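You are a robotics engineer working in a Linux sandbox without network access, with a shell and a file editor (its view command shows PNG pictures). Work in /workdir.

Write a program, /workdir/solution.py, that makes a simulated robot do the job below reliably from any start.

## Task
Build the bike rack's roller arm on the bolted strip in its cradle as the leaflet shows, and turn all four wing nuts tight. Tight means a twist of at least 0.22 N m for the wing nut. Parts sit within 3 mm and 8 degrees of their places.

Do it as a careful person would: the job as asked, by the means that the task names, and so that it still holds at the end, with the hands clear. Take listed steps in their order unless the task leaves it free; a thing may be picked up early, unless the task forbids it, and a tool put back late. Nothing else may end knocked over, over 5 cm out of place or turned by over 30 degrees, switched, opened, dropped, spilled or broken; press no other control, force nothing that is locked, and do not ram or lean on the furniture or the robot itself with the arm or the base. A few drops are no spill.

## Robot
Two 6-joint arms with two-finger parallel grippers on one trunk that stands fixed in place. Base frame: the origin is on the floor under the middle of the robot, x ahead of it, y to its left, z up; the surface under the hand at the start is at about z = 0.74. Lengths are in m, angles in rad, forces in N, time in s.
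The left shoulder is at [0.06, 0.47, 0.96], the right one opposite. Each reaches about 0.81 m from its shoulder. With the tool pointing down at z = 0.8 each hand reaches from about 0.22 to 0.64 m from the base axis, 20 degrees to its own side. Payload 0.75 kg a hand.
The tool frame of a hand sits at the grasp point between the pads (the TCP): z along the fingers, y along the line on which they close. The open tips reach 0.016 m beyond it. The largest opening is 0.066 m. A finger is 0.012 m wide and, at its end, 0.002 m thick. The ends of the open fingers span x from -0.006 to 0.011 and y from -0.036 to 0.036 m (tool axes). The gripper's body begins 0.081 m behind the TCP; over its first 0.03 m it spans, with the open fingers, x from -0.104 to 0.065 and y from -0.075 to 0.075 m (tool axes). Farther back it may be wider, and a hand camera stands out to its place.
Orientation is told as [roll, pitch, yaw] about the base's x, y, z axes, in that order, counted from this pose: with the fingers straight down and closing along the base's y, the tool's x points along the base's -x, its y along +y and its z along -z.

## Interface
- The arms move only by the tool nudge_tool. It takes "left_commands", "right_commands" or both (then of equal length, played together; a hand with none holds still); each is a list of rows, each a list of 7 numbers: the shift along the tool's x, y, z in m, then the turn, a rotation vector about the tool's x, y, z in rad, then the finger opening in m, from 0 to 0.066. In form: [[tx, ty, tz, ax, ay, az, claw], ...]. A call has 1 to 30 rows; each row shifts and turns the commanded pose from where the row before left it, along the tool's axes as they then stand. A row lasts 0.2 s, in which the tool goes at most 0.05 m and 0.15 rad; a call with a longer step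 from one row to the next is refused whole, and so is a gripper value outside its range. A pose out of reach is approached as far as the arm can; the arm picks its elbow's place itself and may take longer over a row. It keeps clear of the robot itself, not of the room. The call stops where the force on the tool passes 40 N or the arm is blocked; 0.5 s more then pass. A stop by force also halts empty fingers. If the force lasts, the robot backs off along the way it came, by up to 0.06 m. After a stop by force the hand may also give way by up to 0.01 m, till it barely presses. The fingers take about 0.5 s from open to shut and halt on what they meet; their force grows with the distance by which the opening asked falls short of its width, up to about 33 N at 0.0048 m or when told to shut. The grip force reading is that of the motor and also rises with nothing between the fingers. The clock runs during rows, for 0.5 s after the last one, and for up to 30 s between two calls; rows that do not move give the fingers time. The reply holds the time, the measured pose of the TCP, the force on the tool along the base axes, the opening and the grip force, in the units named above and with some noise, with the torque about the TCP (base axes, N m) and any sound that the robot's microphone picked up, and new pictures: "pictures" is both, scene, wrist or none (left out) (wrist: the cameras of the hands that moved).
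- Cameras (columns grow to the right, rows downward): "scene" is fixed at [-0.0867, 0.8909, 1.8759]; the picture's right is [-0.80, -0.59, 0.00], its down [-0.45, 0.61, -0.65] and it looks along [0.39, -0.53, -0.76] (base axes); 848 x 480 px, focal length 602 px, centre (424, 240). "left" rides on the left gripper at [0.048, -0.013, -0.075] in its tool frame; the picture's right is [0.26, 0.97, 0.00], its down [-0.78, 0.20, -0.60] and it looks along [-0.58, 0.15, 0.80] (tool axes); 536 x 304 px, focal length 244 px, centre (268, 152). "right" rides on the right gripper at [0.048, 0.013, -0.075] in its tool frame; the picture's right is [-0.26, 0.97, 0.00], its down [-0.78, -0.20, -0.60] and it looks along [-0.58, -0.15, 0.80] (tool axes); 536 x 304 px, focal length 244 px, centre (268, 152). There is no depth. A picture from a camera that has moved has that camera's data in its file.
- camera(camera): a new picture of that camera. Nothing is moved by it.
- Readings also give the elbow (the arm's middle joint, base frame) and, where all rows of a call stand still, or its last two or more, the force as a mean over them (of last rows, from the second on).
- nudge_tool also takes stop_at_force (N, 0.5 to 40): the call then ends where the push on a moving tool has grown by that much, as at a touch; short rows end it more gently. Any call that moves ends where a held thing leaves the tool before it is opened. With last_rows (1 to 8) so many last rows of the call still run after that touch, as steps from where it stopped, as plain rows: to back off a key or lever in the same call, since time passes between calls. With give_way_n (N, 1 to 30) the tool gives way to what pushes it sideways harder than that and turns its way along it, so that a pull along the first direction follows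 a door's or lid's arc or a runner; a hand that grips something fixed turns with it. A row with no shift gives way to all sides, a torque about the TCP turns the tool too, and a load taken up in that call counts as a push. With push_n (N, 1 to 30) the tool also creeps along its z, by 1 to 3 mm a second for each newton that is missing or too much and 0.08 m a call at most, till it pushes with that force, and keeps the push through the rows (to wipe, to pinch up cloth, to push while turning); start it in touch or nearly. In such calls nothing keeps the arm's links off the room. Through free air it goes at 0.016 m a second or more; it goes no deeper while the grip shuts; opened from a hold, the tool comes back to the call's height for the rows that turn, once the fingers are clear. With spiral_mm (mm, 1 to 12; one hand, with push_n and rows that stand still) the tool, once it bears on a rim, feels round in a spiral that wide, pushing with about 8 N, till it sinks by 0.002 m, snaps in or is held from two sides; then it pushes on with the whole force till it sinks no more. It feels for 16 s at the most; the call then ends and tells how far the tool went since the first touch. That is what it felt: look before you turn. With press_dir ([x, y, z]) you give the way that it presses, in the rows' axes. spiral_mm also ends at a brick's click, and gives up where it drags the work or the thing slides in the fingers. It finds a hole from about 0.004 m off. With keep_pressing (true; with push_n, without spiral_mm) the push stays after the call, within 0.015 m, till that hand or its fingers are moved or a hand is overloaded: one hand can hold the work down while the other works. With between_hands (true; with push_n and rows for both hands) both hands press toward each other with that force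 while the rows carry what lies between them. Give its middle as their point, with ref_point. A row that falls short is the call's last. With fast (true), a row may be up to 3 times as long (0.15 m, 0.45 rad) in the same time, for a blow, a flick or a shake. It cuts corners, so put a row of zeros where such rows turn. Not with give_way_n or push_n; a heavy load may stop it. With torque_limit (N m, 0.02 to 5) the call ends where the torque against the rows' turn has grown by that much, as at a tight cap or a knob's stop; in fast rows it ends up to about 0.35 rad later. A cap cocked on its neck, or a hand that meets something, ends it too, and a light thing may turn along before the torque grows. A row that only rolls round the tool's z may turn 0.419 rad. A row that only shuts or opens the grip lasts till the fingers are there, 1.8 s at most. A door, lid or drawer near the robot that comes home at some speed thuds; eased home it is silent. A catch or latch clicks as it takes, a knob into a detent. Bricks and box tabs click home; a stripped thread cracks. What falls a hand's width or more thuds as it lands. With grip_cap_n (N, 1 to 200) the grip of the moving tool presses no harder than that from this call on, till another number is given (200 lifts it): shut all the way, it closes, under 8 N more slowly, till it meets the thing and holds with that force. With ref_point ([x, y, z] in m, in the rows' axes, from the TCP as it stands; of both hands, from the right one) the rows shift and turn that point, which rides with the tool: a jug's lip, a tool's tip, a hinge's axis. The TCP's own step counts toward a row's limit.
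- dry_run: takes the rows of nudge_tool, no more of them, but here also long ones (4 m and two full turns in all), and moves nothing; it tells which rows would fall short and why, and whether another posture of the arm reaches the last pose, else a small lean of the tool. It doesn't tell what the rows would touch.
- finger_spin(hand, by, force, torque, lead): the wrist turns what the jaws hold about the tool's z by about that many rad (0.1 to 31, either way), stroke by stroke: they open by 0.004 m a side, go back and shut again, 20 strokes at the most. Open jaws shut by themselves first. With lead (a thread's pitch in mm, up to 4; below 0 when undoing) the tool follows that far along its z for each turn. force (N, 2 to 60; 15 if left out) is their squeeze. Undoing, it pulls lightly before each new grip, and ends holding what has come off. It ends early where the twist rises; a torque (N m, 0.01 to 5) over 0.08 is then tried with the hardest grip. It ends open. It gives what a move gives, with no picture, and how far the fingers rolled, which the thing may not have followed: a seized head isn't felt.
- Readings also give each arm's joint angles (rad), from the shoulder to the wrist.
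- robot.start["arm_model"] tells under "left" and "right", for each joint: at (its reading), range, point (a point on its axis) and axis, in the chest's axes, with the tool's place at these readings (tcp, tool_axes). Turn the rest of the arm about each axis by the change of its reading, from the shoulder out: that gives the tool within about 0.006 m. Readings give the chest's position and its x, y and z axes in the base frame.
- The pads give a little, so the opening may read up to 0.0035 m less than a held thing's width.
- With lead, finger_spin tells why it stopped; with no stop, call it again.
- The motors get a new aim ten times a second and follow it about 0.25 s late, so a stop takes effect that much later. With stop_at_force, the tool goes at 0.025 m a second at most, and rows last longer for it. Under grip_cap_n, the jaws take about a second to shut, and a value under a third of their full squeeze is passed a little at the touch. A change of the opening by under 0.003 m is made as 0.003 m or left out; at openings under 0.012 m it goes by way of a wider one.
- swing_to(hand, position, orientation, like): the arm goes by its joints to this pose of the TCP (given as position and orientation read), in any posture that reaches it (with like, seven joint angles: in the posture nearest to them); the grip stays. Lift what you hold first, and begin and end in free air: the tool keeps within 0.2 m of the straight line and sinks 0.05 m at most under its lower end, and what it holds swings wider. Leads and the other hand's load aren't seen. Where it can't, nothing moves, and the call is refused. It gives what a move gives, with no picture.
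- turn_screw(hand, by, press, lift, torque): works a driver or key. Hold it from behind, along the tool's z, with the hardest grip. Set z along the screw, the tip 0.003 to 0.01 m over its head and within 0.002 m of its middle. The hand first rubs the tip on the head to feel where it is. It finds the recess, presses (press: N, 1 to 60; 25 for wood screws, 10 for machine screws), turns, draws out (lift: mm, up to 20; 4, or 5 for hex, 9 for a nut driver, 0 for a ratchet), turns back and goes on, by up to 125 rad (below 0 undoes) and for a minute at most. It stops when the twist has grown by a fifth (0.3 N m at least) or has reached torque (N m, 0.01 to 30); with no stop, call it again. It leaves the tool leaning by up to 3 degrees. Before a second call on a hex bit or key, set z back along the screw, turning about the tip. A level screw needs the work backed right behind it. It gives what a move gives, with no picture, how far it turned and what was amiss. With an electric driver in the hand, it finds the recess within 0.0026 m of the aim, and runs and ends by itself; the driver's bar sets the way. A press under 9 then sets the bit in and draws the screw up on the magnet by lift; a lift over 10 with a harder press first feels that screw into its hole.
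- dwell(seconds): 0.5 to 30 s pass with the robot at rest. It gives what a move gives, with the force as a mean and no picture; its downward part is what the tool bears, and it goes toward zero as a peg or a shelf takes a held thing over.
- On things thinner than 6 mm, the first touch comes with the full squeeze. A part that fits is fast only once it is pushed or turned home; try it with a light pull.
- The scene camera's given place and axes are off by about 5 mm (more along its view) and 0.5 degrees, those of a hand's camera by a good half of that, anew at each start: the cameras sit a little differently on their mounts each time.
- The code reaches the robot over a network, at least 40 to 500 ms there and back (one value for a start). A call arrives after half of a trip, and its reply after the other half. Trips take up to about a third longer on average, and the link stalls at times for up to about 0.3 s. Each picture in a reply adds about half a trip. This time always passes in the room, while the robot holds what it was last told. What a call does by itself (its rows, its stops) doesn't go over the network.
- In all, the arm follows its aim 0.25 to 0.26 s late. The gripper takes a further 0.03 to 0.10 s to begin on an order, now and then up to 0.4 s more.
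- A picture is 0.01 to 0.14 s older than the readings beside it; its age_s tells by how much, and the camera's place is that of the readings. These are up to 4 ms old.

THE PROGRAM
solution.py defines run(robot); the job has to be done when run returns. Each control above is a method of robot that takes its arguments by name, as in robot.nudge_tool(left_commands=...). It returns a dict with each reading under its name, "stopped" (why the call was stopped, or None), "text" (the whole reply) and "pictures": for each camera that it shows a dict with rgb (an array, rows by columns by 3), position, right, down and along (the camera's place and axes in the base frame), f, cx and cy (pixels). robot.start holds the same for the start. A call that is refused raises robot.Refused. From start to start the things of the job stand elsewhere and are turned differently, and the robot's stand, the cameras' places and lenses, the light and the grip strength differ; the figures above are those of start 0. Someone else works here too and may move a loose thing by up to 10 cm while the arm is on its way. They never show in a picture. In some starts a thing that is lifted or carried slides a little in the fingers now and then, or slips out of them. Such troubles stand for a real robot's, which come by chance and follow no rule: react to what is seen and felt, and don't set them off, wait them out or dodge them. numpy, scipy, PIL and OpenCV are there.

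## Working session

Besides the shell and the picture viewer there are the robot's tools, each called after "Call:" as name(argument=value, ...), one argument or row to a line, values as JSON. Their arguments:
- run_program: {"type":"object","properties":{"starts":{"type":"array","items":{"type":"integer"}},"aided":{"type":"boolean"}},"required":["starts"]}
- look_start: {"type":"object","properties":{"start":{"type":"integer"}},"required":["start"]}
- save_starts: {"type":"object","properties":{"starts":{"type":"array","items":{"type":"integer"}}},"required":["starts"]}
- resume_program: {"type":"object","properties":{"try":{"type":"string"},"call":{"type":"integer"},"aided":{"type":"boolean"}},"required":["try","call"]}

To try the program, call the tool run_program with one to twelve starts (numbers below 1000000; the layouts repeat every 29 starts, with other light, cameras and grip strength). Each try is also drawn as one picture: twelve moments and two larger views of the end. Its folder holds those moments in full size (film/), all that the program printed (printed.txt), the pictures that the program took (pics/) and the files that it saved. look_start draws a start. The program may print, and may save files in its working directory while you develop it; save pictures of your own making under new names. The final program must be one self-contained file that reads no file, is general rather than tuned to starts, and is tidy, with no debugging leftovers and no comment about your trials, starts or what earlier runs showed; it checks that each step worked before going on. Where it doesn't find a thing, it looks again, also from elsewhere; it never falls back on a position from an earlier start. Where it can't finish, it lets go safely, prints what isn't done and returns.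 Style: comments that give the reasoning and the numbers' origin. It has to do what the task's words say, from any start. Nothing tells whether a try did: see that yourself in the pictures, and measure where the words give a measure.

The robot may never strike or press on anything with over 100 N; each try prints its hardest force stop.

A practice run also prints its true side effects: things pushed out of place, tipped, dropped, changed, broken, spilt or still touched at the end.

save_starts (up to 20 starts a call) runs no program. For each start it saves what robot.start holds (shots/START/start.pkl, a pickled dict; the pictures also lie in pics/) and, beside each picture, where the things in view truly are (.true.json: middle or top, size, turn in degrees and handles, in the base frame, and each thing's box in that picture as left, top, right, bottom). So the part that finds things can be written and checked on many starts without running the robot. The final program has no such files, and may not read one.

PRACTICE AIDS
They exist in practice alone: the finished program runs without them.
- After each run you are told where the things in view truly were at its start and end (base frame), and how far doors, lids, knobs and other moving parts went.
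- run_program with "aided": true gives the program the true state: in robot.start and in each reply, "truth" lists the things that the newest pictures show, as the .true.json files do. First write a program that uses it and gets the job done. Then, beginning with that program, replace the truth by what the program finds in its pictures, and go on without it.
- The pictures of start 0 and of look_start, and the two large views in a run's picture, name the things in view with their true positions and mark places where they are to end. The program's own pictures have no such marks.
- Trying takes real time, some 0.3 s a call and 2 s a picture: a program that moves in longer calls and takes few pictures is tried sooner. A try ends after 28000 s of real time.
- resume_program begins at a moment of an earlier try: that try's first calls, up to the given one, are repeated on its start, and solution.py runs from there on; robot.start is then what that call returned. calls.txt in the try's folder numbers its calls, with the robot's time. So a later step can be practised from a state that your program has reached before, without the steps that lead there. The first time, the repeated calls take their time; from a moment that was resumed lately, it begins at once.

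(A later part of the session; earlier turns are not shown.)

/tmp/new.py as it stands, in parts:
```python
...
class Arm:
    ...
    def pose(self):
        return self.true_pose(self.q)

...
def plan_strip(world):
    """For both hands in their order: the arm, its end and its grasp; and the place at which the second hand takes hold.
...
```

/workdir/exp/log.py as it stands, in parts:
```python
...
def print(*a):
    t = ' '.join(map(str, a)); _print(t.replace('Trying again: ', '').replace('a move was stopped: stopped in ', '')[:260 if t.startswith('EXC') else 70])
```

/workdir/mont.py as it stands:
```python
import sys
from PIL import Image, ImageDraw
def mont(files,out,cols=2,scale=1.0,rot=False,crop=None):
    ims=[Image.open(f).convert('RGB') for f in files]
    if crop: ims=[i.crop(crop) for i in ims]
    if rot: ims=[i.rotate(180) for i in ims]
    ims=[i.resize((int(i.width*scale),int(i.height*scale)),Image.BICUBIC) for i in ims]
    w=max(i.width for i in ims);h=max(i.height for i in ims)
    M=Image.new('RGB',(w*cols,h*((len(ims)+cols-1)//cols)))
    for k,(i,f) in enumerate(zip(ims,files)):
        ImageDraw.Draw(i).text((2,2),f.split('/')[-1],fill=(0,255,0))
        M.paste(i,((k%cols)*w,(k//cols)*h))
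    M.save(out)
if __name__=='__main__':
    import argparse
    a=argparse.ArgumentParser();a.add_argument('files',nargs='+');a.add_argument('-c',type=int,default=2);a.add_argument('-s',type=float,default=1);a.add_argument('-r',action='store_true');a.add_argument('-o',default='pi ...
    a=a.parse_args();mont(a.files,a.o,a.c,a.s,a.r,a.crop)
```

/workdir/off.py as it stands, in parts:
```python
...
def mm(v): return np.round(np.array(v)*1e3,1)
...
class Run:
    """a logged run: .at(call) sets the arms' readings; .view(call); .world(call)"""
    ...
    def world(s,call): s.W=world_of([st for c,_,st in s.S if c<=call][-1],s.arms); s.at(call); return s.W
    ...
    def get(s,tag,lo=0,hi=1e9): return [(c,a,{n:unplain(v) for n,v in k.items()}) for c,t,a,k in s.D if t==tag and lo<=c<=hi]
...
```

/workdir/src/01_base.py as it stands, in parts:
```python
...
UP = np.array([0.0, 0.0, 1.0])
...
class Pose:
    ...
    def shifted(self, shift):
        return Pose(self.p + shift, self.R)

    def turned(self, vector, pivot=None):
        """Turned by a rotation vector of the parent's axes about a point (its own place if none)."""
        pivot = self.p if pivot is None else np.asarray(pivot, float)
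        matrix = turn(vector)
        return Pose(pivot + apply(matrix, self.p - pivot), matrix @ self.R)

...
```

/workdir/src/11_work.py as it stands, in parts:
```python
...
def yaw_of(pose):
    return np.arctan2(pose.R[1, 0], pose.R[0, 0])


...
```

```bash
cd /workdir; P=runs/045_start145/pics; python3 mont.py $P/430_left.png $P/442_left.png $P/446_left.png $P/451_left.png $P/454_left.png $P/458_left.png $P/461_left.png $P/471_left.png $P/476_left.png $P/486_left.png $P/498_right.png $P/504_right.png -c 3 -r -o pics/v.png; cat src/09_plan.py | head -80; grep -n "def find_strip" -A45 src/11_work.py
```

```text
# ---------------------------------------------------------------- choosing grasps

PAD_X = 0.003           # the middle of the fingertips, along the tool's x
NO_WAY = np.inf         # the cost of what can't be done
PUT_DOWN = 1.2          # the cost of putting a part down on the way; a grasp without any drawback costs 0
RESCUE = 4.5            # the cost of pinching a nut by one wing, which takes two more moves
DRAG = 8.0              # the cost of dragging a part to where it can be taken
WING_WIDTH = 0.01
YAWS = about(2, np.arange(12) * np.pi / 6)


def opening_for(width):
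    return min(width + 0.012, OPEN)


def lean_of(poses):
    return angle_between(poses.z, -UP)


def pad_margin(points):
    """How far inside a fingertip's outline points of the tool's axes lie."""
    x, back = points[..., 0], 0.0157 - points[..., 2]
    return np.min([back, 0.008 + 0.2 * back - x, x + 0.0016 + 0.36 * back], 0)


def wing_cost(grasps):
    """The more of both wing tips the pads cover, the firmer a nut sits in them."""
    tips = [[x, way * 0.0193, z] for way in (1, -1) for x in (-0.001, 0.001) for z in np.linspace(0.002, 0.008, 5)]
    covered = ramp(pad_margin(grasps.inv().out(tips)), -0.0005, 0.002).reshape(-1, 2, 10).mean(2).min(1)
    return np.where(covered > 0.3, 2 * (1 - covered) ** 2 + 0.5 * np.abs(grasps.R[:, 0, 1]), NO_WAY)


def reach_cost(arm, poses, rise):
    """What it costs an arm to work at these poses and to rise from them:
    nothing while its joints are well inside their limits."""
    low, high = (arm.inverse(poses.shifted(height * UP)) - arm.error[:6] for height in (0, rise))
    room = np.minimum(joint_room(low), joint_room(high) + 0.08)
    smooth = np.abs(high - low)[..., 3] < 0.9
    return np.where((room > 0.02) & smooth, 4 * np.maximum(0.22 - room, 0), NO_WAY)


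def table_cost(arm, tools):
    """The same for poses near the table, where upright fingers that close level are best."""
    cost = reach_cost(arm, tools, 0.1) + 0.8 * lean_of(tools) ** 2 + 2 * tools.R[..., 2, 1] ** 2
    return np.where(arm.room(backed(tools, 0.045)) > 0, cost, NO_WAY)


def resting(kind, foot, turned):
    """The pose of a part with these axes that touches a level surface, its middle over a point of it."""
    return Pose(foot - (kind.shape.corners @ turned[2]).min() * UP, turned)


def any_stop(world, arm, kind, grasp):
    """A pose on the free table for a part in this grasp, with the fingers about upright. None if there is none."""
    turned = TOOL_DOWN @ grasp.R.T
    if kind is NUT and turned[2, 2] < -0.8:     # on its head: leaning, so that it falls onto its side
        turned = turn(0.5 * np.sign(turned[2, 0] + 1e-9) * turned[:, 1]) @ turned
    elif kind is NUT:       # on its foot, if a lean of the hand gets it there
        leaning = about(1, np.linspace(-0.7, 0.7, 9)) @ turned
        turned = leaning[leaning[:, 2, 2].argmax()] if leaning[:, 2, 2].max() > 0.85 else turned
    else:                   # on its end or on its side, whichever is nearer
        z = turned[:, 2]
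        turned = axes(z * ([0, 0, 1] if abs(z[2]) > 0.6 else [1, 1, 0]), turned[:, 1])
    stops = [resting(kind, foot, about(2, yaw) @ turned)
             for foot in world.free_spots(0.05) for yaw in np.arange(8) * np.pi / 4]
    # A lying nut is taken from its wings' side, so these should point sideways, to the nearer shoulder.
    cost = np.array([table_cost(arm, stop @ grasp) + abs(norm(stop.p - arm.shoulder) - 0.47)
                     - (kind is NUT) * stop.z[1] * np.sign(stop.p[1]) for stop in stops])
    opening = opening_for(kind.width)
    for k in np.argsort(cost)[:(cost < NO_WAY).sum()]:
        tool = world.on_floor(stops[k] @ grasp, opening)[0]
        if world.clearance(arm, tool.shifted(0.01 * UP)[None], opening)[0] > 0.004:
            return stops[k]
    return None


class Grasps:
    """All ways to hold a kind of part, as tool poses in the part's axes. The fingers always close across the
102:    def find_strip(self, pose, other):
103-        """Finds a strip within 0.14 m of its last pose, apart from the other strip:
104-        in a map of the pale wood, then by its edges. Gives its pose and the views."""
105-        last, other = (np.r_[known.p[:2], yaw_of(known)] for known in (pose, other))
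106-        views = []
107-        for arm in self.world.arms:
108-            sights = [(pose.p + (x, arm.sign * y, 0), facing * arm.sign, 0.1)
109-                      for x, y, facing in ((-0.03, 0.3, 0), (0.03, 0.24, -1.2), (0, 0.07, 0))]
110-            views += self.tour(arm, sights, 0.3)
111-        pale = mosaic(views, View.pale, pose.p[2] + STRIP[2] / 2)
112-        pale *= (beyond(last, STRIP) < 0.14) & (beyond(other, STRIP) > 0.005)
113-        x, y, yaw = best_rectangle(pale, STRIP, last[2] + np.arange(-0.6, 0.61, 0.015))
114-        fit = Fit(Body(STRIP_SHAPE, Pose((x, y, pose.p[2]), about(2, yaw))), views,
115-                  [slide(0.005, np.eye(3)), twist(0.02, np.eye(3))], sum(self.world.stacks, []))
116-        dbg("strip found", share=fit.share, count=fit.count, was=pose, now=fit.pose)
117-        if fit.share < 0.35:
118-            raise Trouble("a strip is not to be seen")
119-        return fit.pose, views
120-
121-    def find_cradle(self):
122-        """Finds the loose cradle anew, after it may have been pushed."""
123-        world = self.world
124-        last = world.bolted.pose.shifted(((BUILT_TOP if world.strip_on else STRIP_TOP) - STRIP[2] / 2) * UP)
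125-        found, views = self.find_strip(last, Pose() if world.strip_on else world.top_strip.pose)
126-        world.move_cradle(found.p - last.p, yaw_of(found) - yaw_of(last), last.p)
127-        # The stacks may hide the strip's ends. Its place along its length shows better in what
128-        # stands on it and round it.
129-        frame = world.bolted.pose
130-        stacked = [Solid(frame.into(part.pose.out(solid.corners)))
131-                   for part in sum(world.stacks, []) for solid in part.shape.solids]
132-        marks = Shape(stacked + BOLTED_SHAPE.solids[1:] + fixture_shape(CRADLE, ["stop"]), spacing=0.004)
133-        fits = [Fit(Body(marks, frame @ Pose((0, y, 0))), views, [slide(0.002)], [world.top_strip], 100, 2)
134-                for y in np.arange(-0.06, 0.061, 0.006)]
135-        dbg("cradle", shares=[fit.share for fit in fits], off=max(fits, key=lambda fit: fit.share).pose.p - frame.p)
136-        world.move_cradle(max(fits, key=lambda fit: fit.share).pose.p - frame.p, 0, frame.p)
137-        self.cradle_lost = False
138-
139-    def recognise(self, part, view):
140-        """Fits a loose part to a close view. Tells whether it is there."""
141-        kind, raised = part.kind, self.world.on_shelf(part.pose.p)
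142-        search = Search(self.world, [view], raised)
143-        others = [other for other in self.world.loose if other is not part and norm(other.pose.p - part.pose.p) < 0.1]
144-        unsure = [slide(0.003), slide(0.0007, [UP]), twist(0.12), twist(0.06, np.eye(3)[:2])]
145-        fits = [Fit(part, [view], unsure, others)]
146-        if kind is NUT or search.judge(kind, fits[0], [view]) < 0.5:        # it may lie otherwise than was thought
147-            rival = Search(self.world, [view] + part.views, raised).part_at(kind, part.pose.p, others)
```

View /workdir/pics/v.png

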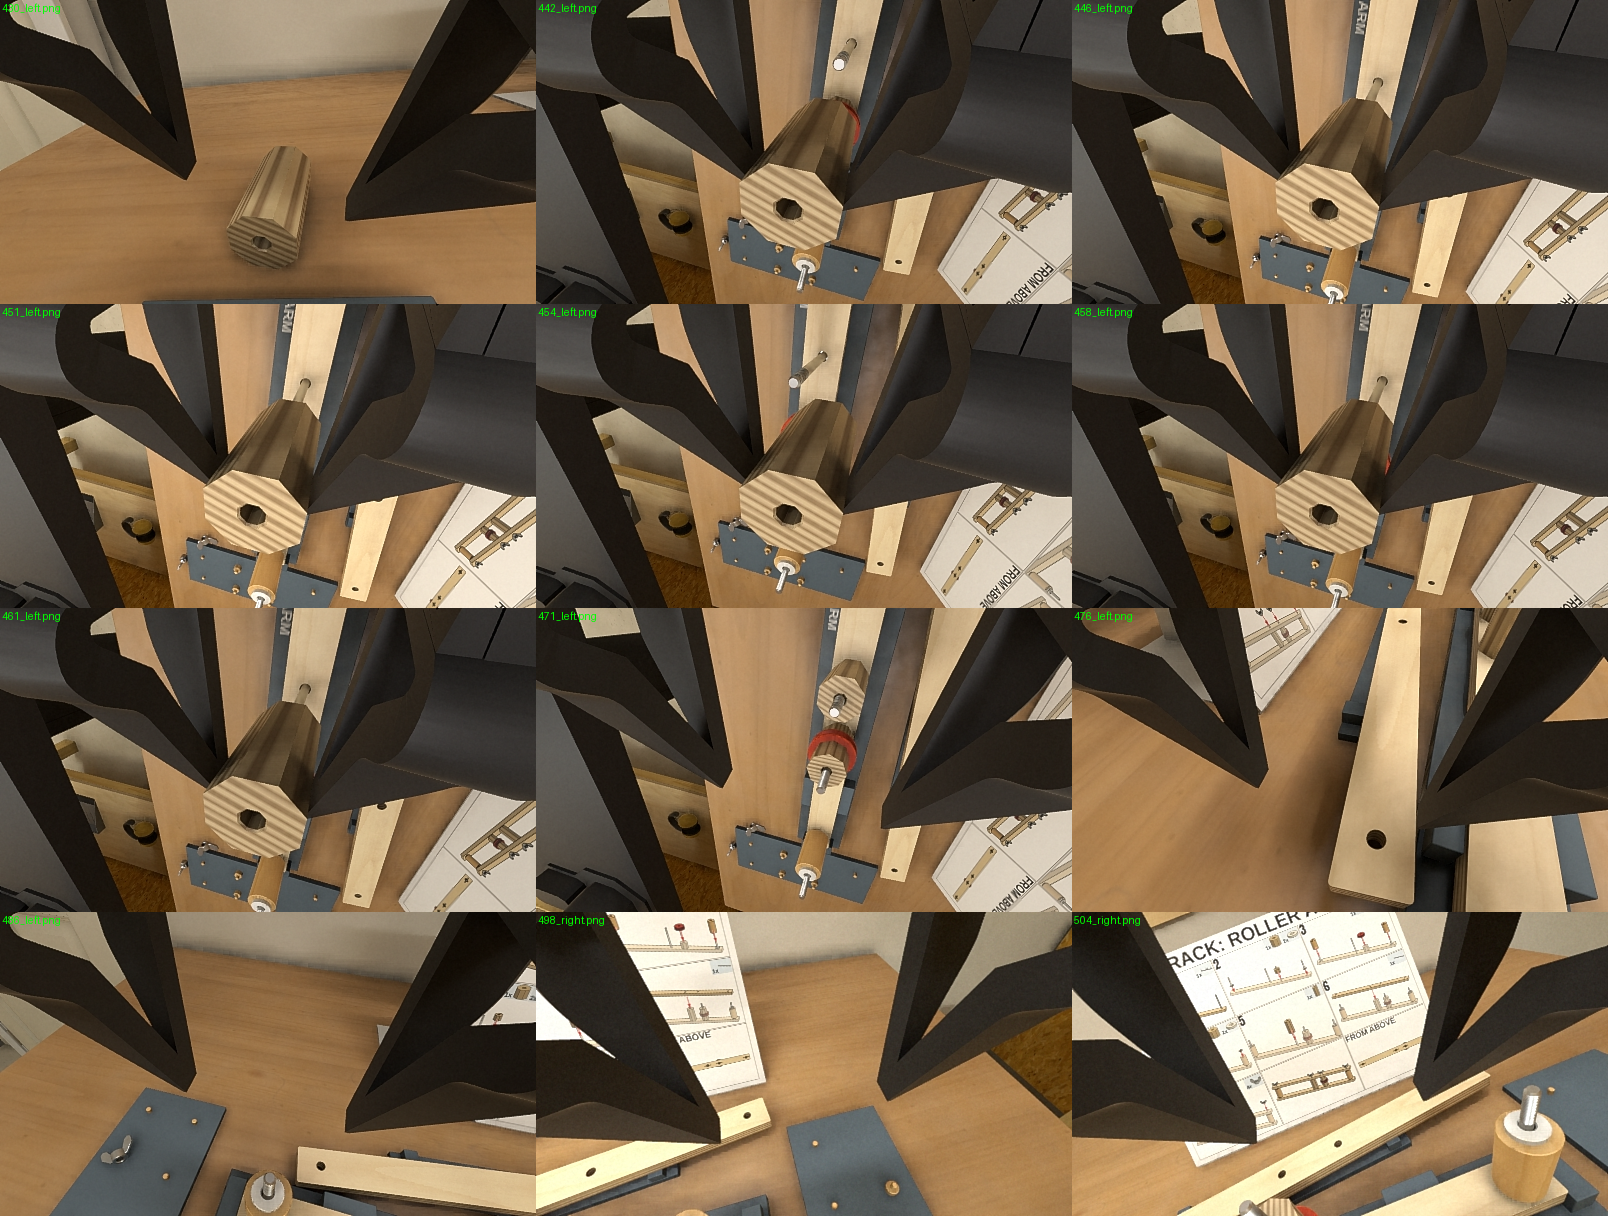

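```bash
cd /workdir; cat > t123.py <<'E'
from off import *
import sys
for s in range(124,136):
    try:
        R=Run('044_start%d'%s)
    except Exception as e:
        print(s,e); continue
    c=R.get('strip plan')
    W=R.world(c[0][0]) if c else R.W
    print(s,s%29,W.bolted.pose.p,np.degrees(yaw_of(W.bolted.pose)),W.top_strip.pose.p,np.degrees(yaw_of(W.top_strip.pose)),c[0][0] if c else None, c[0][2]['cost'] if c else None)
E
python3 t123.py; ls runs | grep -E "start(0|29|58|116)$"; grep -n "REST_SHAPE\b" -B1 -A6 src/07_parts.py | head -60; grep -n "FIXTURES\|SPARE" src/05_bench.py | head -20
```

```text
124 8 [ 0.5211 -0.0647  0.    ] 0.540589858356993 [ 0.6206 -0.0534  0.7685] 0.36866942294729504 515 1.3698258073844585
125 9 [0.5144 0.0785 0.    ] 0.18101121288986607 [0.614  0.1233 0.7685] 0.07337755095244744 440 1.8607127491443174
126 10 [0.5242 0.0327 0.    ] 0.2004817336539922 [0.6274 0.0747 0.7685] 5.367829288228642 413 2.3168261212111894
127 11 [ 0.5162 -0.076   0.    ] -0.6848702942582344 [ 0.6246 -0.0817  0.7685] 2.5743387652873357 443 1.2928887167272065
128 12 [0.5159 0.0789 0.    ] -0.14787719303806354 [0.6256 0.0905 0.7685] 0.46555583481674423 407 1.5506267167324128
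129 13 [ 0.4176 -0.1694  0.    ] 0.1617648751270367 [ 0.5261 -0.1879  0.7685] -1.2031216661259607 425 0.6491431923977399
130 14 [ 0.4764 -0.0198  0.    ] -0.10573979235228415 [0.5801 0.024  0.7685] -2.7184534981564243 412 0.33974733541019064
131 15 [ 0.5189 -0.0705  0.    ] -0.22503990675878904 [ 0.6192 -0.0719  0.7685] 0.07065349896590782 454 1.266099458526523
132 16 [0.4711 0.0804 0.    ] 0.15128571151087303 [0.5723 0.0968 0.7685] 2.3885106795457687 405 0.6474664323801511
133 17 [0.5207 0.1281 0.    ] -0.1460614204018547 [0.6252 0.1719 0.7685] 5.623390050246139 396 2.8478378837029807
134 18 [0.524  0.1323 0.    ] 0.3334309554036952 [0.6257 0.1706 0.7685] -1.941287553398804 478 2.468702573866464
135 19 [0.5226 0.1293 0.    ] -0.2776444944674257 [0.6274 0.1373 0.7685] -0.682119779540208 419 1.8703442633959482
003_start0
007_start0
017_start0
033_start29
040_start58
043_start116
84-CRADLE_SHAPE = Shape(fixture_shape(CRADLE, ["plate", "stop"]), spacing=0.006)
85:REST_SHAPE = Shape(fixture_shape(SPARE, ["stop"]), spacing=0.006)
86-BOARD_SHAPES = [board_shape(bare=5, collared=(2, 3)), board_shape(bare=6, collared=(2, 3, 4))]
87-# The leaflet is an A3 sheet on a tent-shaped stand; its origin is under the middle of its lower edge.
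88-LEAFLET_SHAPE = Shape([Solid([[x, y, z] for x, z in ((0, TABLE), (0.135, 1.0), (0.2, TABLE)) for y in (-0.21, 0.21)])],
89-                      spacing=0.008)
90-# The plate that carries the arms, and the arms' turrets.
91-STAND_SHAPE = Shape([box((-0.3, 0.195), (-0.62, 0.62), (0.7, 0.84))]
10:CRADLE, SPARE, LEFT_BOARD, RIGHT_BOARD = range(4)          # SPARE: the top strip on its rest
19:           block(SPARE, "strip", 0, 0, *STRIP[:2], 0.761, 0.776),
20:           block(SPARE, "stop", 0, 0, 0.05, 0.3, TABLE, 0.746),
25:          + [block(SPARE, "stop", 0, y, 0.044, 0.02, 0.746, 0.761) for y in (-0.135, 0.135)]
167:            used = self.ends | (fixture not in (CRADLE, SPARE)) | (normal[:, 1] == 0)
296:        for fixture, place in zip((CRADLE, SPARE), strips):
```

```bash
cd /workdir; cat > t124.py <<'E'
from off import *
R=Run('043_start116')
c=R.get('strip plan'); print([(a,k['cost'],k['was'].p,k['now'].p,k['turned']) for a,_,k in c])
W=R.world(c[0][0]); print(W.bolted.pose.p,W.top_strip.pose.p,np.degrees(yaw_of(W.top_strip.pose)),[len(s) for s in W.stacks],W.others[-1].pose.p,np.degrees(yaw_of(W.others[-1].pose)))
p0=W.top_strip.pose
for dx,dyaw in((0,0),(-0.007,3),(-0.01,4),(-0.015,6),(-0.02,0),(0.01,0),(0.02,0),(0,-10),(0.01,-12)):
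    W.top_strip.pose=p0.shifted([dx,-0.002,0]).turned(np.radians(dyaw)*UP)
    t=time.time()
    try:
        h,place=plan_strip(W); print(dx,dyaw,'ok',mm(place.p-W.top_strip.pose.p),np.degrees(yaw_of(place)),[a.side for a,_,_ in h],time.time()-t)
    except Trouble as e: print(dx,dyaw,e,time.time()-t)
E
python3 t124.py; sed -n 8,34p src/05_bench.py; cat src/11_work.py
```

```text
[(424, np.float64(2.9984903171176125), array([0.62  , 0.0902, 0.7685]), array([0.62  , 0.0902, 0.7685]), [array([ -7., -90.,   0.,   0.]), array([-20.5981, -90.    ,  30.    , -15.    ])])]
[0.5194 0.1309 0.    ] [0.62   0.0902 0.7685] 5.416198131735443 [3, 1, 3, 3] [0.7169 0.0309 0.    ] 2.6274583474610336
0 0 ok [ -5. -30.   0.] -4.649516717166279e-16 ['left', 'right'] 12.357195138931274
-0.007 3 the hands can't reach both ends of the top strip 13.507896423339844
-0.01 4 the hands can't reach both ends of the top strip 14.09222674369812
-0.015 6 the hands can't reach both ends of the top strip 14.605170726776123
-0.02 0 the hands can't reach both ends of the top strip 20.038182973861694
0.01 0 ok [-5.  0.  0.] -4.649516717166279e-16 ['left', 'right'] 3.1749818325042725
0.02 0 ok [-5.  0.  0.] -4.649516717166279e-16 ['left', 'right'] 1.3940248489379883
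0 -10 ok [0. 0. 0.] -4.583801868264556 ['left', 'right'] 2.050032138824463
0.01 -12 ok [0. 0. 0.] -6.5838018682645565 ['left', 'right'] 1.9784445762634277
STRIP = np.array([0.0381, 0.5334, 0.015])
BOLT_Y = np.array([0.2415, 0.0, -0.07, -0.2415])
CRADLE, SPARE, LEFT_BOARD, RIGHT_BOARD = range(4)          # SPARE: the top strip on its rest


def block(fixture, kind, x, y, size_x, size_y, foot, top):
    return fixture, kind, np.array([x, y, (foot + top) / 2]), np.array([size_x, size_y, top - foot]) / 2


BLOCKS = ([block(CRADLE, "strip", 0, 0, *STRIP[:2], 0.768, STRIP_TOP),
           block(CRADLE, "plate", 0, 0, 0.075, 0.58, TABLE, 0.76),
           block(SPARE, "strip", 0, 0, *STRIP[:2], 0.761, 0.776),
           block(SPARE, "stop", 0, 0, 0.05, 0.3, TABLE, 0.746),
           block(LEFT_BOARD, "plate", 0, 0, 0.28, 0.125, TABLE, BOARD_TOP),
           block(RIGHT_BOARD, "plate", 0, 0, 0.28, 0.125, TABLE, BOARD_TOP)]
          + [block(CRADLE, "stop", 0, y, 0.05, 0.016, 0.76, 0.78) for y in (-0.276, 0.276)]
          + [block(CRADLE, "stop", x, y, 0.014, 0.05, 0.76, 0.78) for x in (-0.027, 0.027) for y in (-0.165, 0.165)]
          + [block(SPARE, "stop", 0, y, 0.044, 0.02, 0.746, 0.761) for y in (-0.135, 0.135)]
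          + [block(CRADLE, "bolt", 0, y, 0.008, 0.008, STRIP_TOP, BOLT_TOP) for y in BOLT_Y])
PLAY_SIZE = np.array([0.002, 0.002, 0.002, 0.0006, 0.0006, 0.0008])


def rim(half, spacing):
    """Points round a box's top, with the level normal that points outward."""
    points, normals = [], []
    for k in (0, 1):
        count = max(2, int(2 * half[1 - k] / spacing))


# ---------------------------------------------------------------- taking parts and setting them on bolts

SUPPLY = {WASHER: 4, ROLLER: 2, SHORT: 2, PULLEY: 1, LONG: 1, NUT: 4}
APPROACH = 0.045        # the last look at a part is from this far short of the grasp
GENTLE = 10             # N
SIDES = np.array([far * heading(angle) for far in (0.03, 0.042) for angle in np.arange(12) * np.pi / 6])


def upright(pose):
    """The pose turned about its own place until its z is plumb, with the same end up."""
    if abs(pose.R[2, 1]) > 0.9:
        return Pose(pose.p, axes(UP, np.cross(UP, pose.R[:, 0])))
    return Pose(pose.p, axes(np.sign(pose.z[2] + 1e-9) * UP, pose.R[:, 1]))


def yaw_of(pose):
    return np.arctan2(pose.R[1, 0], pose.R[0, 0])


class Fitter:
    """The steps with single parts. Each one looks before it acts and checks afterward."""

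    def __init__(self, world):
        self.world = world
        self.cradle_lost = False
        self.in_vain = []       # where a part was expected and not seen

    def make_way(self, arm):
        for other in self.world.arms:
            if other is not arm:
                self.world.park(other)

    def tour(self, arm, sights, distance):
        """Views of points, each with the hand's facing and tilt, from this distance or as much farther as is safe."""
        world, views = self.world, []
        self.make_way(arm)
        for point, facing, tilt in sights:
            poses = (look_pose(arm, point, facing, distance + more, tilt, lowest=0.82)
                     for more in np.arange(0, 0.13, 0.03))
            pose = next((pose for pose in poses if pose and world.clearance(arm, pose[None], OPEN)[0] > 0.02), None)
            if pose:
                arm.opening = OPEN
                world.go(arm, pose)
                views.append(look(arm))
        return views

    def settle(self, part):
        """Takes out what a fit adds to a part that plainly stands or lies on something level."""
        pose = part.pose
        if abs(pose.z[2]) > 0.99:
            pose = upright(pose)
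        elif abs(pose.z[2]) < 0.1:
            pose = Pose(pose.p, axes(pose.z * [1, 1, 0], pose.R[:, 1]))
        skin = pose.out(part.kind.skin)
        under = (skin[:, 2] - self.world.floor(skin)).min()
        part.pose = pose.shifted(-under * UP) if -0.006 < under < 0.0025 else pose
        return part

    def find(self, kind, views, middle, reach):
        """Adds the parts of a kind that these views show and that aren't known yet.
        Every close look that was in vain counts against a place."""
        world = self.world
        if not views or not self.missing(kind):
            return
        world.bench.adjust(views, (4, 2), (CRADLE, LEFT_BOARD, RIGHT_BOARD), arms=False, moved=())
        wanted = dict.fromkeys(SUPPLY, 0) | {kind: self.missing(kind) + 1}
        found = [part for raised in (False, True)
                 for part in Search(world, views, raised).parts(wanted, middle, reach, world.loose)]
        for part in found:
            part.score -= 0.07 * sum(norm(part.pose.p - place) < 0.015 for place in self.in_vain)
        for part in sorted(found, key=lambda part: -part.score):
            on_bolt = min(norm((part.pose.p - world.bolt(index).p)[:2]) for index in range(4)) < 0.008
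            known = any(norm(part.pose.p - other.pose.p) < 0.015 for other in world.loose)
            built_in = any(norm(part.pose.p - other.pose.p) < 0.03
                           for other in sum(world.stacks, []) if other.kind is kind)
            if part.score > 0.3 and self.missing(kind) and not (on_bolt or known or built_in):
                dbg("found", kind.name, at=part.pose, score=part.score)
                world.loose.append(self.settle(part))

    def missing(self, kind):
        return SUPPLY[kind] - sum(part.kind is kind for part in self.world.loose + sum(self.world.stacks, []))

    def seek_near(self, kind, point, views=()):
        """Looks round a place where a part was last seen, adding to the views that there are of it."""
        arm = min(self.world.arms, key=lambda arm: norm(arm.shoulder - point))
        sights = [(np.r_[point[:2] + (x, y), 0.755], facing, 0) for x, y, facing in
                  ((-0.07, 0, 0), (0.05, 0, 0), (0, 0.05, -1.2 * arm.sign), (0, -0.05, 0.9 * arm.sign))]
        self.find(kind, [*views, *self.tour(arm, sights, 0.25)], point, (0.15, 0.15))

    def seek_everywhere(self, kind, round_number=1):
        """Looks all over the table; each round does so with the hand turned otherwise."""
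        middle = self.world.cradle.pose.p
        for arm in self.world.arms:
            if self.missing(kind):
                sights = [(middle + (x, arm.sign * y, 0.755), -0.6 * arm.sign * ((k + round_number) % 3), 0)
                          for k, y in enumerate((0.56, 0.44, 0.32, 0.2, 0.06))
                          for x in (-0.17, -0.06, 0.06, 0.17)[::1 - 2 * (k % 2)]]
                self.find(kind, self.tour(arm, sights, 0.25), middle + (0, 0.33 * arm.sign, 0), (0.27, 0.36))

    def find_strip(self, pose, other):
        """Finds a strip within 0.14 m of its last pose, apart from the other strip:
        in a map of the pale wood, then by its edges. Gives its pose and the views."""
        last, other = (np.r_[known.p[:2], yaw_of(known)] for known in (pose, other))
        views = []
        for arm in self.world.arms:
            sights = [(pose.p + (x, arm.sign * y, 0), facing * arm.sign, 0.1)
                      for x, y, facing in ((-0.03, 0.3, 0), (0.03, 0.24, -1.2), (0, 0.07, 0))]
            views += self.tour(arm, sights, 0.3)
        pale = mosaic(views, View.pale, pose.p[2] + STRIP[2] / 2)
        pale *= (beyond(last, STRIP) < 0.14) & (beyond(other, STRIP) > 0.005)
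        x, y, yaw = best_rectangle(pale, STRIP, last[2] + np.arange(-0.6, 0.61, 0.015))
        fit = Fit(Body(STRIP_SHAPE, Pose((x, y, pose.p[2]), about(2, yaw))), views,
                  [slide(0.005, np.eye(3)), twist(0.02, np.eye(3))], sum(self.world.stacks, []))
        dbg("strip found", share=fit.share, count=fit.count, was=pose, now=fit.pose)
        if fit.share < 0.35:
            raise Trouble("a strip is not to be seen")
        return fit.pose, views

    def find_cradle(self):
        """Finds the loose cradle anew, after it may have been pushed."""
        world = self.world
        last = world.bolted.pose.shifted(((BUILT_TOP if world.strip_on else STRIP_TOP) - STRIP[2] / 2) * UP)
        found, views = self.find_strip(last, Pose() if world.strip_on else world.top_strip.pose)
        world.move_cradle(found.p - last.p, yaw_of(found) - yaw_of(last), last.p)
        # The stacks may hide the strip's ends. Its place along its length shows better in what
        # stands on it and round it.
        frame = world.bolted.pose
        stacked = [Solid(frame.into(part.pose.out(solid.corners)))
                   for part in sum(world.stacks, []) for solid in part.shape.solids]
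        marks = Shape(stacked + BOLTED_SHAPE.solids[1:] + fixture_shape(CRADLE, ["stop"]), spacing=0.004)
        fits = [Fit(Body(marks, frame @ Pose((0, y, 0))), views, [slide(0.002)], [world.top_strip], 100, 2)
                for y in np.arange(-0.06, 0.061, 0.006)]
        dbg("cradle", shares=[fit.share for fit in fits], off=max(fits, key=lambda fit: fit.share).pose.p - frame.p)
        world.move_cradle(max(fits, key=lambda fit: fit.share).pose.p - frame.p, 0, frame.p)
        self.cradle_lost = False

    def recognise(self, part, view):
        """Fits a loose part to a close view. Tells whether it is there."""
        kind, raised = part.kind, self.world.on_shelf(part.pose.p)
        search = Search(self.world, [view], raised)
        others = [other for other in self.world.loose if other is not part and norm(other.pose.p - part.pose.p) < 0.1]
        unsure = [slide(0.003), slide(0.0007, [UP]), twist(0.12), twist(0.06, np.eye(3)[:2])]
        fits = [Fit(part, [view], unsure, others)]
        if kind is NUT or search.judge(kind, fits[0], [view]) < 0.5:        # it may lie otherwise than was thought
            rival = Search(self.world, [view] + part.views, raised).part_at(kind, part.pose.p, others)
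            fits += [Fit(rival, [view], unsure, others)] if rival else []
        # Steel mirrors the table at some angles; from this close, a good outline is proof enough.
        scores = [max(search.judge(kind, fit, [view]), fit.share - 0.2) - 0.03 * k for k, fit in enumerate(fits)]
        dbg("recognise", kind.name, scores=scores, shares=[fit.share for fit in fits], was=part.pose, now=[fit.pose for fit in fits])
        if max(scores) > 0.3:
            part.pose, part.views = fits[np.argmax(scores)].pose, [view] + part.views[:3]
            self.settle(part)
        return max(scores) > 0.3

    def check(self, part, view):
        """Whether a loose part is still there; if not, it is sought nearby."""
        if self.recognise(part, view):
            return True
        self.world.loose.remove(part)
        self.in_vain.append(part.pose.p)
        self.seek_near(part.kind, part.pose.p)
        return False

    def come_near(self, move):
        """Takes a last look at a part from close by.
        Gives the tool's pose on it, or None if it lies otherwise than was planned for."""
        world, part, arm = self.world, move.part, move.arm
        planned = part.pose @ move.grasp
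        approach = backed(planned, APPROACH)
        self.make_way(arm)
        Hands(arm).grip(OPEN if world.clearance(arm, approach[None], OPEN)[0] > 0.008 else opening_for(move.width))
        world.go(arm, approach)
        if not self.check(part, look(arm)):
            return None
        tool = part.pose @ move.grasp
        if norm(tool.p - planned.p) > 0.005 or norm(turn_vector(tool.R @ planned.R.T)) > 0.2:
            part.failures += 0.1
            return None
        return tool

    def drag(self, move):
        """Presses the shut fingertips on a part with a few newtons, and draws it over the table."""
        part, arm, hands = move.part, move.arm, Hands(move.arm)
        shift, tool = move.stop.p - part.pose.p, self.come_near(move)
        if tool:
            part.failures, part.dragged = part.failures + 0.3, unit(shift)
            hands.grip(0)
            hands.creep([tool], tool.z)
            # The fingertips may bear on the part already; in free air, the joints' friction reads as up to 5 N.
            steps, sink = np.linspace(0, 1, 8)[:, None], 0.007 * ramp(-arm.force[2], -14, -5) * UP
            hands.follow([tool.shifted(np.vstack([-steps * sink, steps * shift - sink]))])
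            part.pose = part.pose.shifted((arm.pose.p - tool.p) * [1, 1, 0])
            dbg("dragged", off=arm.pose.p - tool.p, force=arm.force)
            hands.line([backed(arm.pose, APPROACH).shifted(0.005 * UP)], 0.015)
            hands.grip(OPEN)
            self.check(part, look(arm))

    def take(self, move):
        """Picks a part up. Tells False if a new plan is needed."""
        world, part, arm, hands = self.world, move.part, move.arm, Hands(move.arm)
        tool, opening = self.come_near(move), opening_for(move.width)
        if not tool:
            return False
        approach = arm.pose
        # Fingers that have missed a part were most likely too high.
        tool = world.on_floor(tool.shifted(-0.002 * (part.failures >= 1) * UP), opening)[0]
        part.failures += 1
        hands.grip(opening)
        hands.creep([tool], tool.z)
        if world.on_floor(tool.shifted(-0.0015 * UP), opening)[1] > 0:      # the arm's height is unsure by that much
            hands.touch_down()
        off = tool.into(arm.pose.p)
        dbg("at grasp", off=off, tool=tool)
        if norm(off) > 0.005:
            hands.line([approach])
            raise Trouble(f"the fingers met something on their way to a {part.kind.name}")
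        # A lying nut offers the pads only the thin edges of its wings, and the full squeeze would flip it out.
        hands.grip(0, GENTLE if part.kind is NUT and move.stop else 200)
        dbg("closed", width=arm.width, expected=move.width)
        # The pads give by up to 3.5 mm; an eight-sided part is 3 mm wider over its corners;
        # a wing may turn flat between them.
        width = arm.width
        if not (EMPTY if move.width == WING_WIDTH else move.width - 0.0045) < width < move.width + 0.004:
            hands.grip(opening)
            hands.line([approach])
            raise Trouble(f"the fingers closed to {width:.4f} m on a {part.kind.name}")
< truncated lines 267-371 >
...bolt. The arm's readings give `depth` and `aside` to 3 mm only,
        so a look into the hole overrules them: 7 mm stand for on, 3 mm for in need of another push."""
        nut = view.tool @ view.arm.held.pose
        plain = end_in_hole(view, nut)
        dbg("hole", plain=-9.0 if plain is None else plain)
        if plain is not None and plain > 0.8:
            # From straight above, the end shows in the hole even before the nut is down.
            unsure = first and depth < 0.0045 and angle_between(view.camera.p - nut.p, nut.z) < 0.3
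            return 0.003 if unsure else 0.007
        # A nut has under 2 mm of play. One that seems farther off may hang on the tip's flank,
        # and must be deeper to count.
        depth = (depth - 0.0022 * ramp(aside, 0.002, 0.003)) * (aside < 0.005)
        return min(depth, 0.003) if plain is not None and plain < 0.4 else depth

    def thread(self, hands, indices, tool_axes):
        """Brings the hole under each hand over its bolt and presses it on.
        Gives the bolts' poses as the hands see them, and how far the part has gone on."""
        world, arms, kind = self.world, hands.arms, hands.arms[0].held.kind
        bolts = [world.bolt(index) for index in indices]
        # As it begins to sink, the arm drifts ahead by a millimetre or so.
        # The aim allows for that, and more after a miss.
        leads = np.tile([-0.0006, 0, 0], (len(arms), 1))

        def over(height, shifts=0 * leads):
            """The tools' poses with the part upright, its underside this high over the bolt's tip."""
            rise = (BOLT_TIP - BOLT_TOP + height + kind.length / 2) * UP
            return [upright(Pose(bolt.p + shift + rise, turned @ arm.held.pose.R)) @ arm.held.pose.inv()
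                    for arm, bolt, turned, shift in zip(arms, bolts, tool_axes, shifts)]

        def offsets(bolts):
            return np.array([(arm.pose @ arm.held.pose).p - bolt.p for arm, bolt in zip(arms, bolts)])

        def measure(first):
            """How far the part's underside is below the tips (0 if it is beside one or askew),
            and each hole's offset."""
            views = [self.see_held(arm) for arm in arms]
            offs, tilt = offsets(bolts), max(angle_between(arm.pose.R @ arm.held.pose.z, UP) for arm in arms)
            depth, aside = BOLT_TIP - BOLT_TOP + kind.length / 2 - offs[:, 2].max(), norm(offs[:, :2]).max()
            dbg("pressed", kind.name, depth=depth, off=offs, tilt=tilt)
            depth = self.nut_depth(views[0], depth, aside, first) if kind is NUT else depth * (aside < 0.005)
            return depth * (tilt < 0.25), offs * [1, 1, 0]

        used, unseen = np.zeros((len(arms), len(SIDES))), 0
        for _ in range(7):
            seen = [self.glimpse_bolt(hands, over(0.018), k, index, used[k]) for k, index in enumerate(indices)]
            # The top strip's holes are as far apart as the bolts, so along it both hands must see the same offset.
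            dbg("glimpse", spread=1e3 * np.ptp(offsets(seen) @ world.bolted.pose.R[:, 1]) if all(seen) else -1)
            if not all(seen) or np.ptp(offsets(seen) @ world.bolted.pose.R[:, 1]) > 0.004:
                unseen += 1
                self.cradle_lost = unseen > 2
                if self.cradle_lost:
                    raise Trouble("a bolt is not to be seen where it was")
                continue
            bolts = seen
            hands.line(over(0.018), 0.012)
            hands.creep(over(0.008), -UP)
            fits = [self.fit_site(index, self.see_held(arm, 0.4), bolt, 0.0006)
                    for arm, index, bolt in zip(arms, indices, bolts)]
            dbg("second", share=[fit.share for fit in fits], off=[fit.pose.p - bolt.p for fit, bolt in zip(fits, bolts)])
            bolts = [fit.pose if fit.share > 0.5 else bolt for fit, bolt in zip(fits, bolts)]
            hands.creep(over(0.003), -UP)
            dbg("before", off=offsets(bolts))
            # A part that misses stops within 2 mm of the tip's height; a nut that fits, 5 to 8 mm under it. In between,
            # the hole's rim is on the tip's flank, and a further push takes it on. Pushed hard, a nut spins out of the
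            # fingers.
            push, least, most = (0.013, 0.0045, 0.0095) if kind is NUT else (0.015, 0.0055, 0.03)
            hands.press(push, over(0.003, leads))
            depth, offs = measure(True)
            if 0.002 < depth < least and (len(arms) == 1 or norm(offs).max() < 0.0015):
                hands.press(push - 0.009, [pose.shifted(-0.5 * off) for pose, off in zip(hands.poses, offs)])
                depth, offs = measure(False)
            if least < depth < most:
                return bolts, depth
            leads = np.clip(leads - 0.2 * offs, -0.002, 0.002)
            hands.shift(0.028 * UP, 0.008)
        raise Trouble(f"the {kind.name} does not go onto its bolt")

    def set_on(self, arm, index):
        """Threads the held part on a bolt, lowers it and lets go."""
        world, held, hands, kind = self.world, arm.held, Hands(arm), arm.held.kind
        ends = [held.pose] + [held.pose @ Pose(R=about(0, np.pi))] * (kind is not NUT)
        settings = [Planner(world, kind, index).setting(arm, end.inv()) for end in ends]
        end = np.argmin([setting[0] for setting in settings])
        cost, tool_axes, lowest = settings[end]
        if cost == NO_WAY:
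            raise Trouble(f"the {kind.name} sits in the fingers so that it can't be set on its bolt")
        held.pose = ends[end]
        (bolt,), depth = self.thread(hands, [index], [tool_axes])
        if BOLT_TIP - depth > lowest + 0.003 and kind is not NUT:
            hands.lower(BOLT_TIP - depth - lowest - 0.001)
        turned = arm.pose.R @ held.pose.R
        arm.held = None
        hands.grip(opening_for(kind.width))
        self.rise(arm, bolt.p[2] + (0.026 if kind is NUT else 0.018))
        hands.grip(OPEN)
        if not self.is_seated(kind, index, look(arm), bolt, [turned]) and not self.seek_on_bolt(kind, index):
            raise Trouble(f"the {kind.name} is not to be seen on its bolt")

    def rise(self, arm, height):
        """Straight up, until the fingertips are at this height."""
        for _ in range(3):
            rise = height - arm.pose.out(hand_points(arm, arm.width)[0])[:, 2].min()
            if rise > 0.003:
                Hands(arm).shift(rise * UP, 0.015)

    def fit_nut(self, index, guess, views, height, lean, fresh=False):
        """How surely some views show a nut on a bolt (0: not at all), and its pose. `height` and `lean` tell how
        unsure those are. A `fresh` nut may have fallen beside the bolt, so it must show the bolt's end in its hole."""
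        world, best, pose = self.world, 0, guess
        unsure = [slide(0.0015), slide(height, [UP]), twist(0.2), twist(lean, np.eye(3)[:2])]
        yaws, pivot = np.arange(9) * np.pi / 9, np.r_[guess.p[:2], STRIP_TOP - STRIP[2]]
        # The bolted strip can rock in its cradle by 0.1 rad, which moves a nut by 13 mm. Sought that widely,
        # the wings also fit the strip's edges, so such a fit needs a higher score.
        widely = (-0.1, -0.066, -0.033, 0.033, 0.066, 0.1)
        for rocks, turns, least in (([0], [0], 0.45), ([0], yaws[1:], 0.5), (widely, yaws, 0.6)):
            starts = [guess.turned(yaw * UP).turned(rock * world.bolted.pose.R[:, 1], pivot)
                      for yaw in turns for rock in rocks]
            fit = max((Fit(Part(NUT, start), views, unsure, [world.bolted]) for start in starts),
                      key=lambda fit: fit.share)
            off = fit.pose.p - guess.p
            score = nut_score(fit, views) * (abs(off[2]) < 0.005 and norm(off[:2]) < 0.015)
            if fresh and (end_in_hole(views[0], fit.pose) or 0) < 0.27:
                score = 0
            dbg("nut", index, len(views), share=fit.share, score=score, was=guess, now=fit.pose, height=fit.pose.out(NUT_FOOT)[2] - BUILT_TOP)
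            if score > max(least, best + 0.04):
                best, pose = score, fit.pose
            if best > SURE_NUT:
                world.note_bolt(index, pose.out(NUT_FOOT))
                break
        return best, pose

    def is_seated(self, kind, index, view, bolt, turns):
        """Whether a view shows such a part, turned in one of these ways, as the next one on a bolt.
        If so, it is noted."""
        world = self.world
        place = bolt.p + (world.seat(index, kind) + kind.length / 2 - BOLT_TOP) * UP
        starts = [upright(Pose(place, turned)) for turned in turns]
        if kind is NUT:         # it sits loosely on the thread's start until it is turned, and may lean
            score, pose = self.fit_nut(index, starts[0], [view], 0.002, 0.1, fresh=True)
            seated, place = score > SURE_NUT, np.r_[pose.p[:2], place[2]]
        else:
            unsure = [slide(0.001), slide(0.002, [UP]), twist(0.15), twist(0.02, np.eye(3)[:2])]
            fits = [Fit(Part(kind, start), [view], unsure, world.stacks[index] + [world.bolted]) for start in starts]
            fit = max(fits, key=lambda fit: fit.share)
            dbg("seat", kind.name, share=fit.share, count=fit.count, was=Pose(place, fit.pose.R), now=fit.pose)
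            seated, pose = fit.share > 0.4 and abs(fit.pose.p[2] - place[2]) < 0.004, fit.pose
        if seated:
            world.stacks[index].append(Part(kind, Pose(place, pose.R)))
        return seated

    def seek_on_bolt(self, kind, index):
        """Looks from other sides whether such a part is the next one on a bolt.
        If not, it may have fallen beside it."""
        bolt = self.world.bolt(index)
        arm = min(self.world.arms, key=lambda arm: norm(arm.shoulder - bolt.p))
        point = np.r_[bolt.p[:2], self.world.seat(index, kind) + kind.length / 2]
        turns = about(2, np.arange(0, 2 * np.pi / kind.sides, 0.3))
        views = self.tour(arm, [(point, facing * arm.sign, 0.15) for facing in (0, -1.2)], 0.17)
        if any(self.is_seated(kind, index, view, self.see_bolt(index, view) or bolt, turns) for view in views):
            return True
        self.seek_near(kind, bolt.p, views)
        return False

    def put_down(self, arm, stop):
        """Lays the held part on the table, and looks how it has come to lie."""
        world, held, hands = self.world, arm.held, Hands(arm)
        kind, opening = held.kind, opening_for(arm.width + 0.002)
        tool = stop @ held.pose.inv()
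        world.go(arm, tool.shifted(0.03 * UP))
        # A pinched nut may have swivelled beyond telling. No harm: the soft arm feels the table.
        self.fit_held(arm, look(arm))
        # The tool keeps its planned axes and sinks until the part or a fingertip is on the table.
        down = resting(kind, stop.p * [1, 1, 0] + TABLE * UP, tool.R @ held.pose.R)
        tool = world.on_floor(down @ held.pose.inv(), opening)[0]
        hands.creep([tool.shifted(0.004 * UP)], -UP)
        hands.press(0.005)
        pose = arm.pose @ held.pose
        arm.held = None
        hands.grip(opening)
        if kind is NUT and pose.z[2] > 0.72:
            pose = upright(Pose(pose.out(NUT_FOOT) - NUT_FOOT, pose.R))
        part = Part(kind, resting(kind, pose.p * [1, 1, 0] + TABLE * UP, pose.R))
        part.failures, part.stops = held.failures, held.stops + 1
        world.loose.append(part)
        hands.line([backed(arm.pose, APPROACH).shifted(0.005 * UP)], 0.015)
        hands.grip(OPEN)
        self.check(part, look(arm))

    def empty(self, arm):
        """Lays what a hand holds on the free table. Tells whether it held anything."""
        held = arm.held
        if arm.holds():
            self.rise(arm, max(arm.pose.p[2], TABLE + 0.04))
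            stop = any_stop(self.world, arm, held.kind, held.pose.inv())
            if stop is None:
                raise Trouble(f"there is no free place for the {held.kind.name}")
            held.failures += 0.5
            self.put_down(arm, stop)
            return True
        if arm.opening == 0:
            Hands(arm).grip(opening_for(arm.width))
        self.rise(arm, arm.pose.p[2] + 0.01)
        return False

    def recover(self, arm, kind, index):
        """After trouble, empties the hand and finds out where the part is now."""
        last = arm.pose.p
        at_bolt = norm((last - self.world.bolt(index).p)[:2]) < 0.03
        # A nut that spins out from between the pads as it is pressed has taken the thread.
        # Fingers that have closed on its hub or on a wing would lift the whole work by it.
        if at_bolt and kind is NUT and arm.holds() and arm.width < 0.03:
            if (arm.pose @ arm.held.pose).out(NUT_FOOT)[2] < BOLT_TIP:
                arm.held = None
        if not self.empty(arm) and self.missing(kind):
            if at_bolt:
                self.seek_on_bolt(kind, index)
            else:
                self.seek_near(kind, last)

    def bring(self, kind, index):
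        """Gets a part of this kind onto a bolt."""
        world, count, arm = self.world, len(self.world.stacks[index]), None
        searches = lost = 0
        for _ in range(25):
            try:
                if arm:
                    self.recover(arm, kind, index)
                if self.cradle_lost:
                    self.find_cradle()
                    if self.missing(kind):
                        self.seek_on_bolt(kind, index)
                if len(world.stacks[index]) > count:
                    return
                arm, move = None, Planner(world, kind, index).plan([part for part in world.loose if part.kind is kind])
                if move.part is None:
                    searches += 1
                    if searches > 3:
                        break
                    world.loose = [part for part in world.loose if part.kind is not kind]
                    self.seek_everywhere(kind, searches)
                    # A part that is nowhere on the table may be on the bolt after all,
                    # and this elsewhere than was thought.
                    self.cradle_lost = not any(part.kind is kind for part in world.loose)
                    continue
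                dbg("move", kind.name, index, move.arm.side, cost=move.cost, at=move.part.pose, stop=move.stop, tool=move.part.pose @ move.grasp)
                arm = move.arm
                if move.width == 0:
                    self.drag(move)
                elif self.take(move):
                    if move.stop:
                        self.put_down(arm, move.stop)
                    else:
                        self.set_on(arm, index)
                        return
                arm = None
            except Trouble as trouble:
                print(f"Trying again: {trouble}.")
                dbg("trouble", str(trouble))
                lost = lost + 1 if self.cradle_lost else 0
                if lost > 3:
                    break
        raise Trouble(f"no {kind.name} could be brought onto bolt {index + 1}")
```

```bash
cd /workdir; ls runs/045_start145/pics/*.png | sed 's/.*\///;s/.png//' | sort -n | tr '\n' ' '; ls runs/045_start145/film
```

```text
000_left 000_right 000_scene 005_left 007_left 010_left 012_left 015_left 018_left 022_right 024_right 026_right 029_right 031_right 035_right 039_left 041_left 043_left 046_left 049_left 052_left 054_left 057_left 059_left 063_right 065_right 068_right 071_right 073_right 076_right 078_right 081_right 083_right 090_left 102_left 108_left 112_left 124_left 131_right 143_right 148_right 152_right 163_right 170_left 185_left 189_left 193_left 203_left 211_left 224_left 229_left 232_left 244_left 251_right 265_right 270_right 274_right 285_right 289_right 304_right 308_right 313_right 323_right 329_left 342_left 346_left 350_left 356_left 363_right 375_right 380_right 384_right 390_right 396_right 409_right 412_right 415_right 423_right 430_left 442_left 446_left 451_left 454_left 458_left 461_left 471_left 476_left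 486_left 489_left 492_left 498_right 501_right 504_right 516_left 519_left 522_left 527_right 530_right 533_right 545_left 548_left 551_left 556_right 559_right 562_right 574_left 577_left 581_left 586_right 589_right 592_right 00_0s.png
01_36s.png
02_65s.png
03_99s.png
04_152s.png
05_211s.png
06_262s.png
07_362s.png
08_447s.png
09_619s.png
10_742s.png
11_866s.png
```

View /workdir/runs/045_start145/film.png

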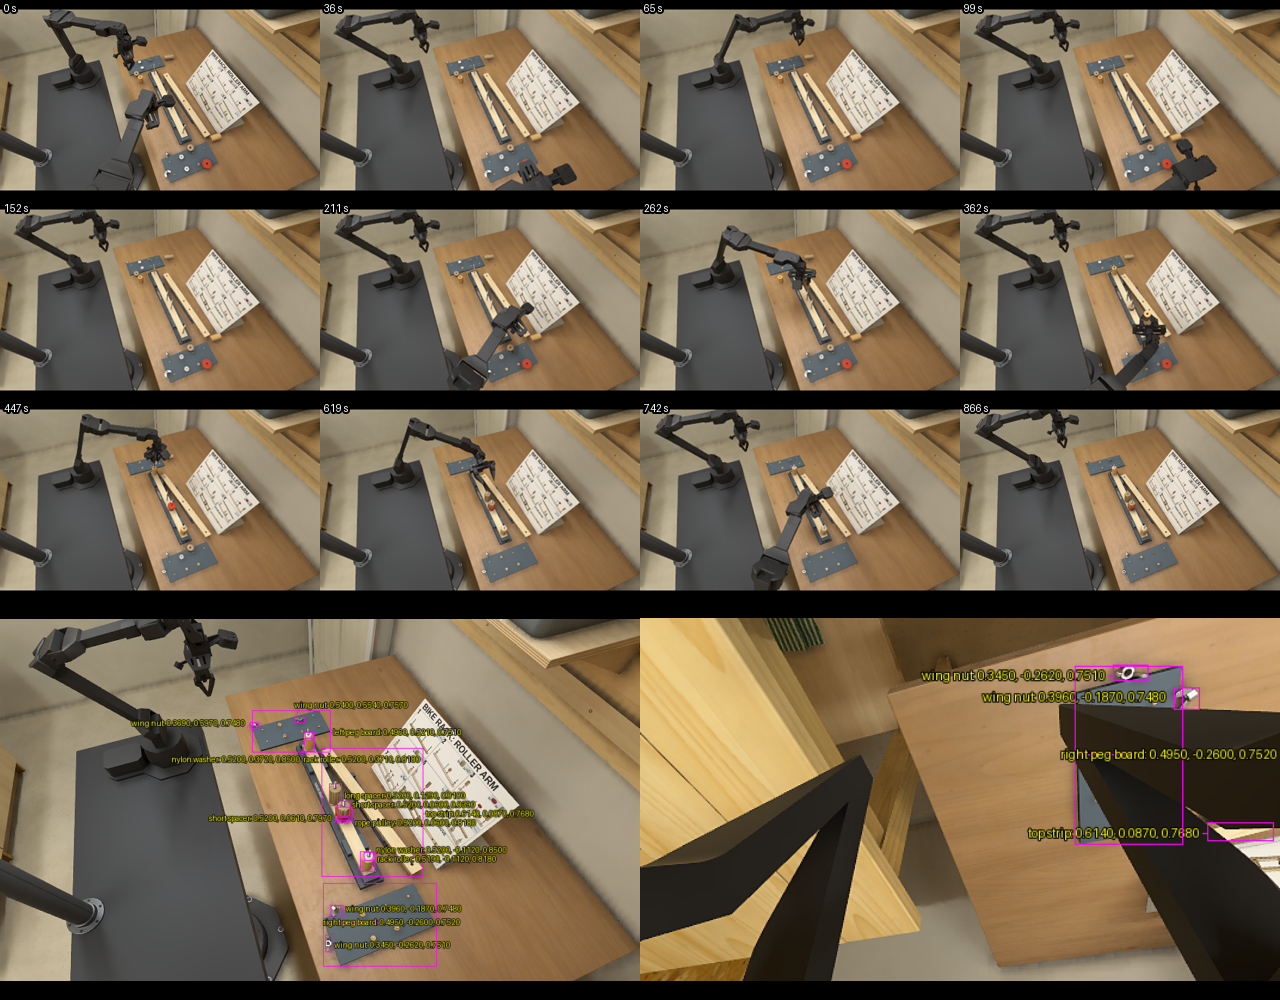

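```bash
cd /workdir; cat > t125.py <<'E'
# project the strip's start pose into the run's pictures (uncalibrated camera readings)
import json,glob,sys,numpy as np,cv2
from PIL import Image
import re
fs=sorted(glob.glob('runs/045_start145/pics/*_left.png')+glob.glob('runs/045_start145/pics/*_right.png'),key=lambda f:int(re.findall(r'(\d+)_',f)[-1]))
sel=[f for f in fs if int(re.findall(r'(\d+)_',f)[-1]) in (102,124,185,203,224,244,304,323,342,356,363,375,396,409,423,430,442,471)]
import mont
mont.mont(sel,'pics/v.png',3,0.8,True)
E
python3 t125.py
```

```text
(no output)
```

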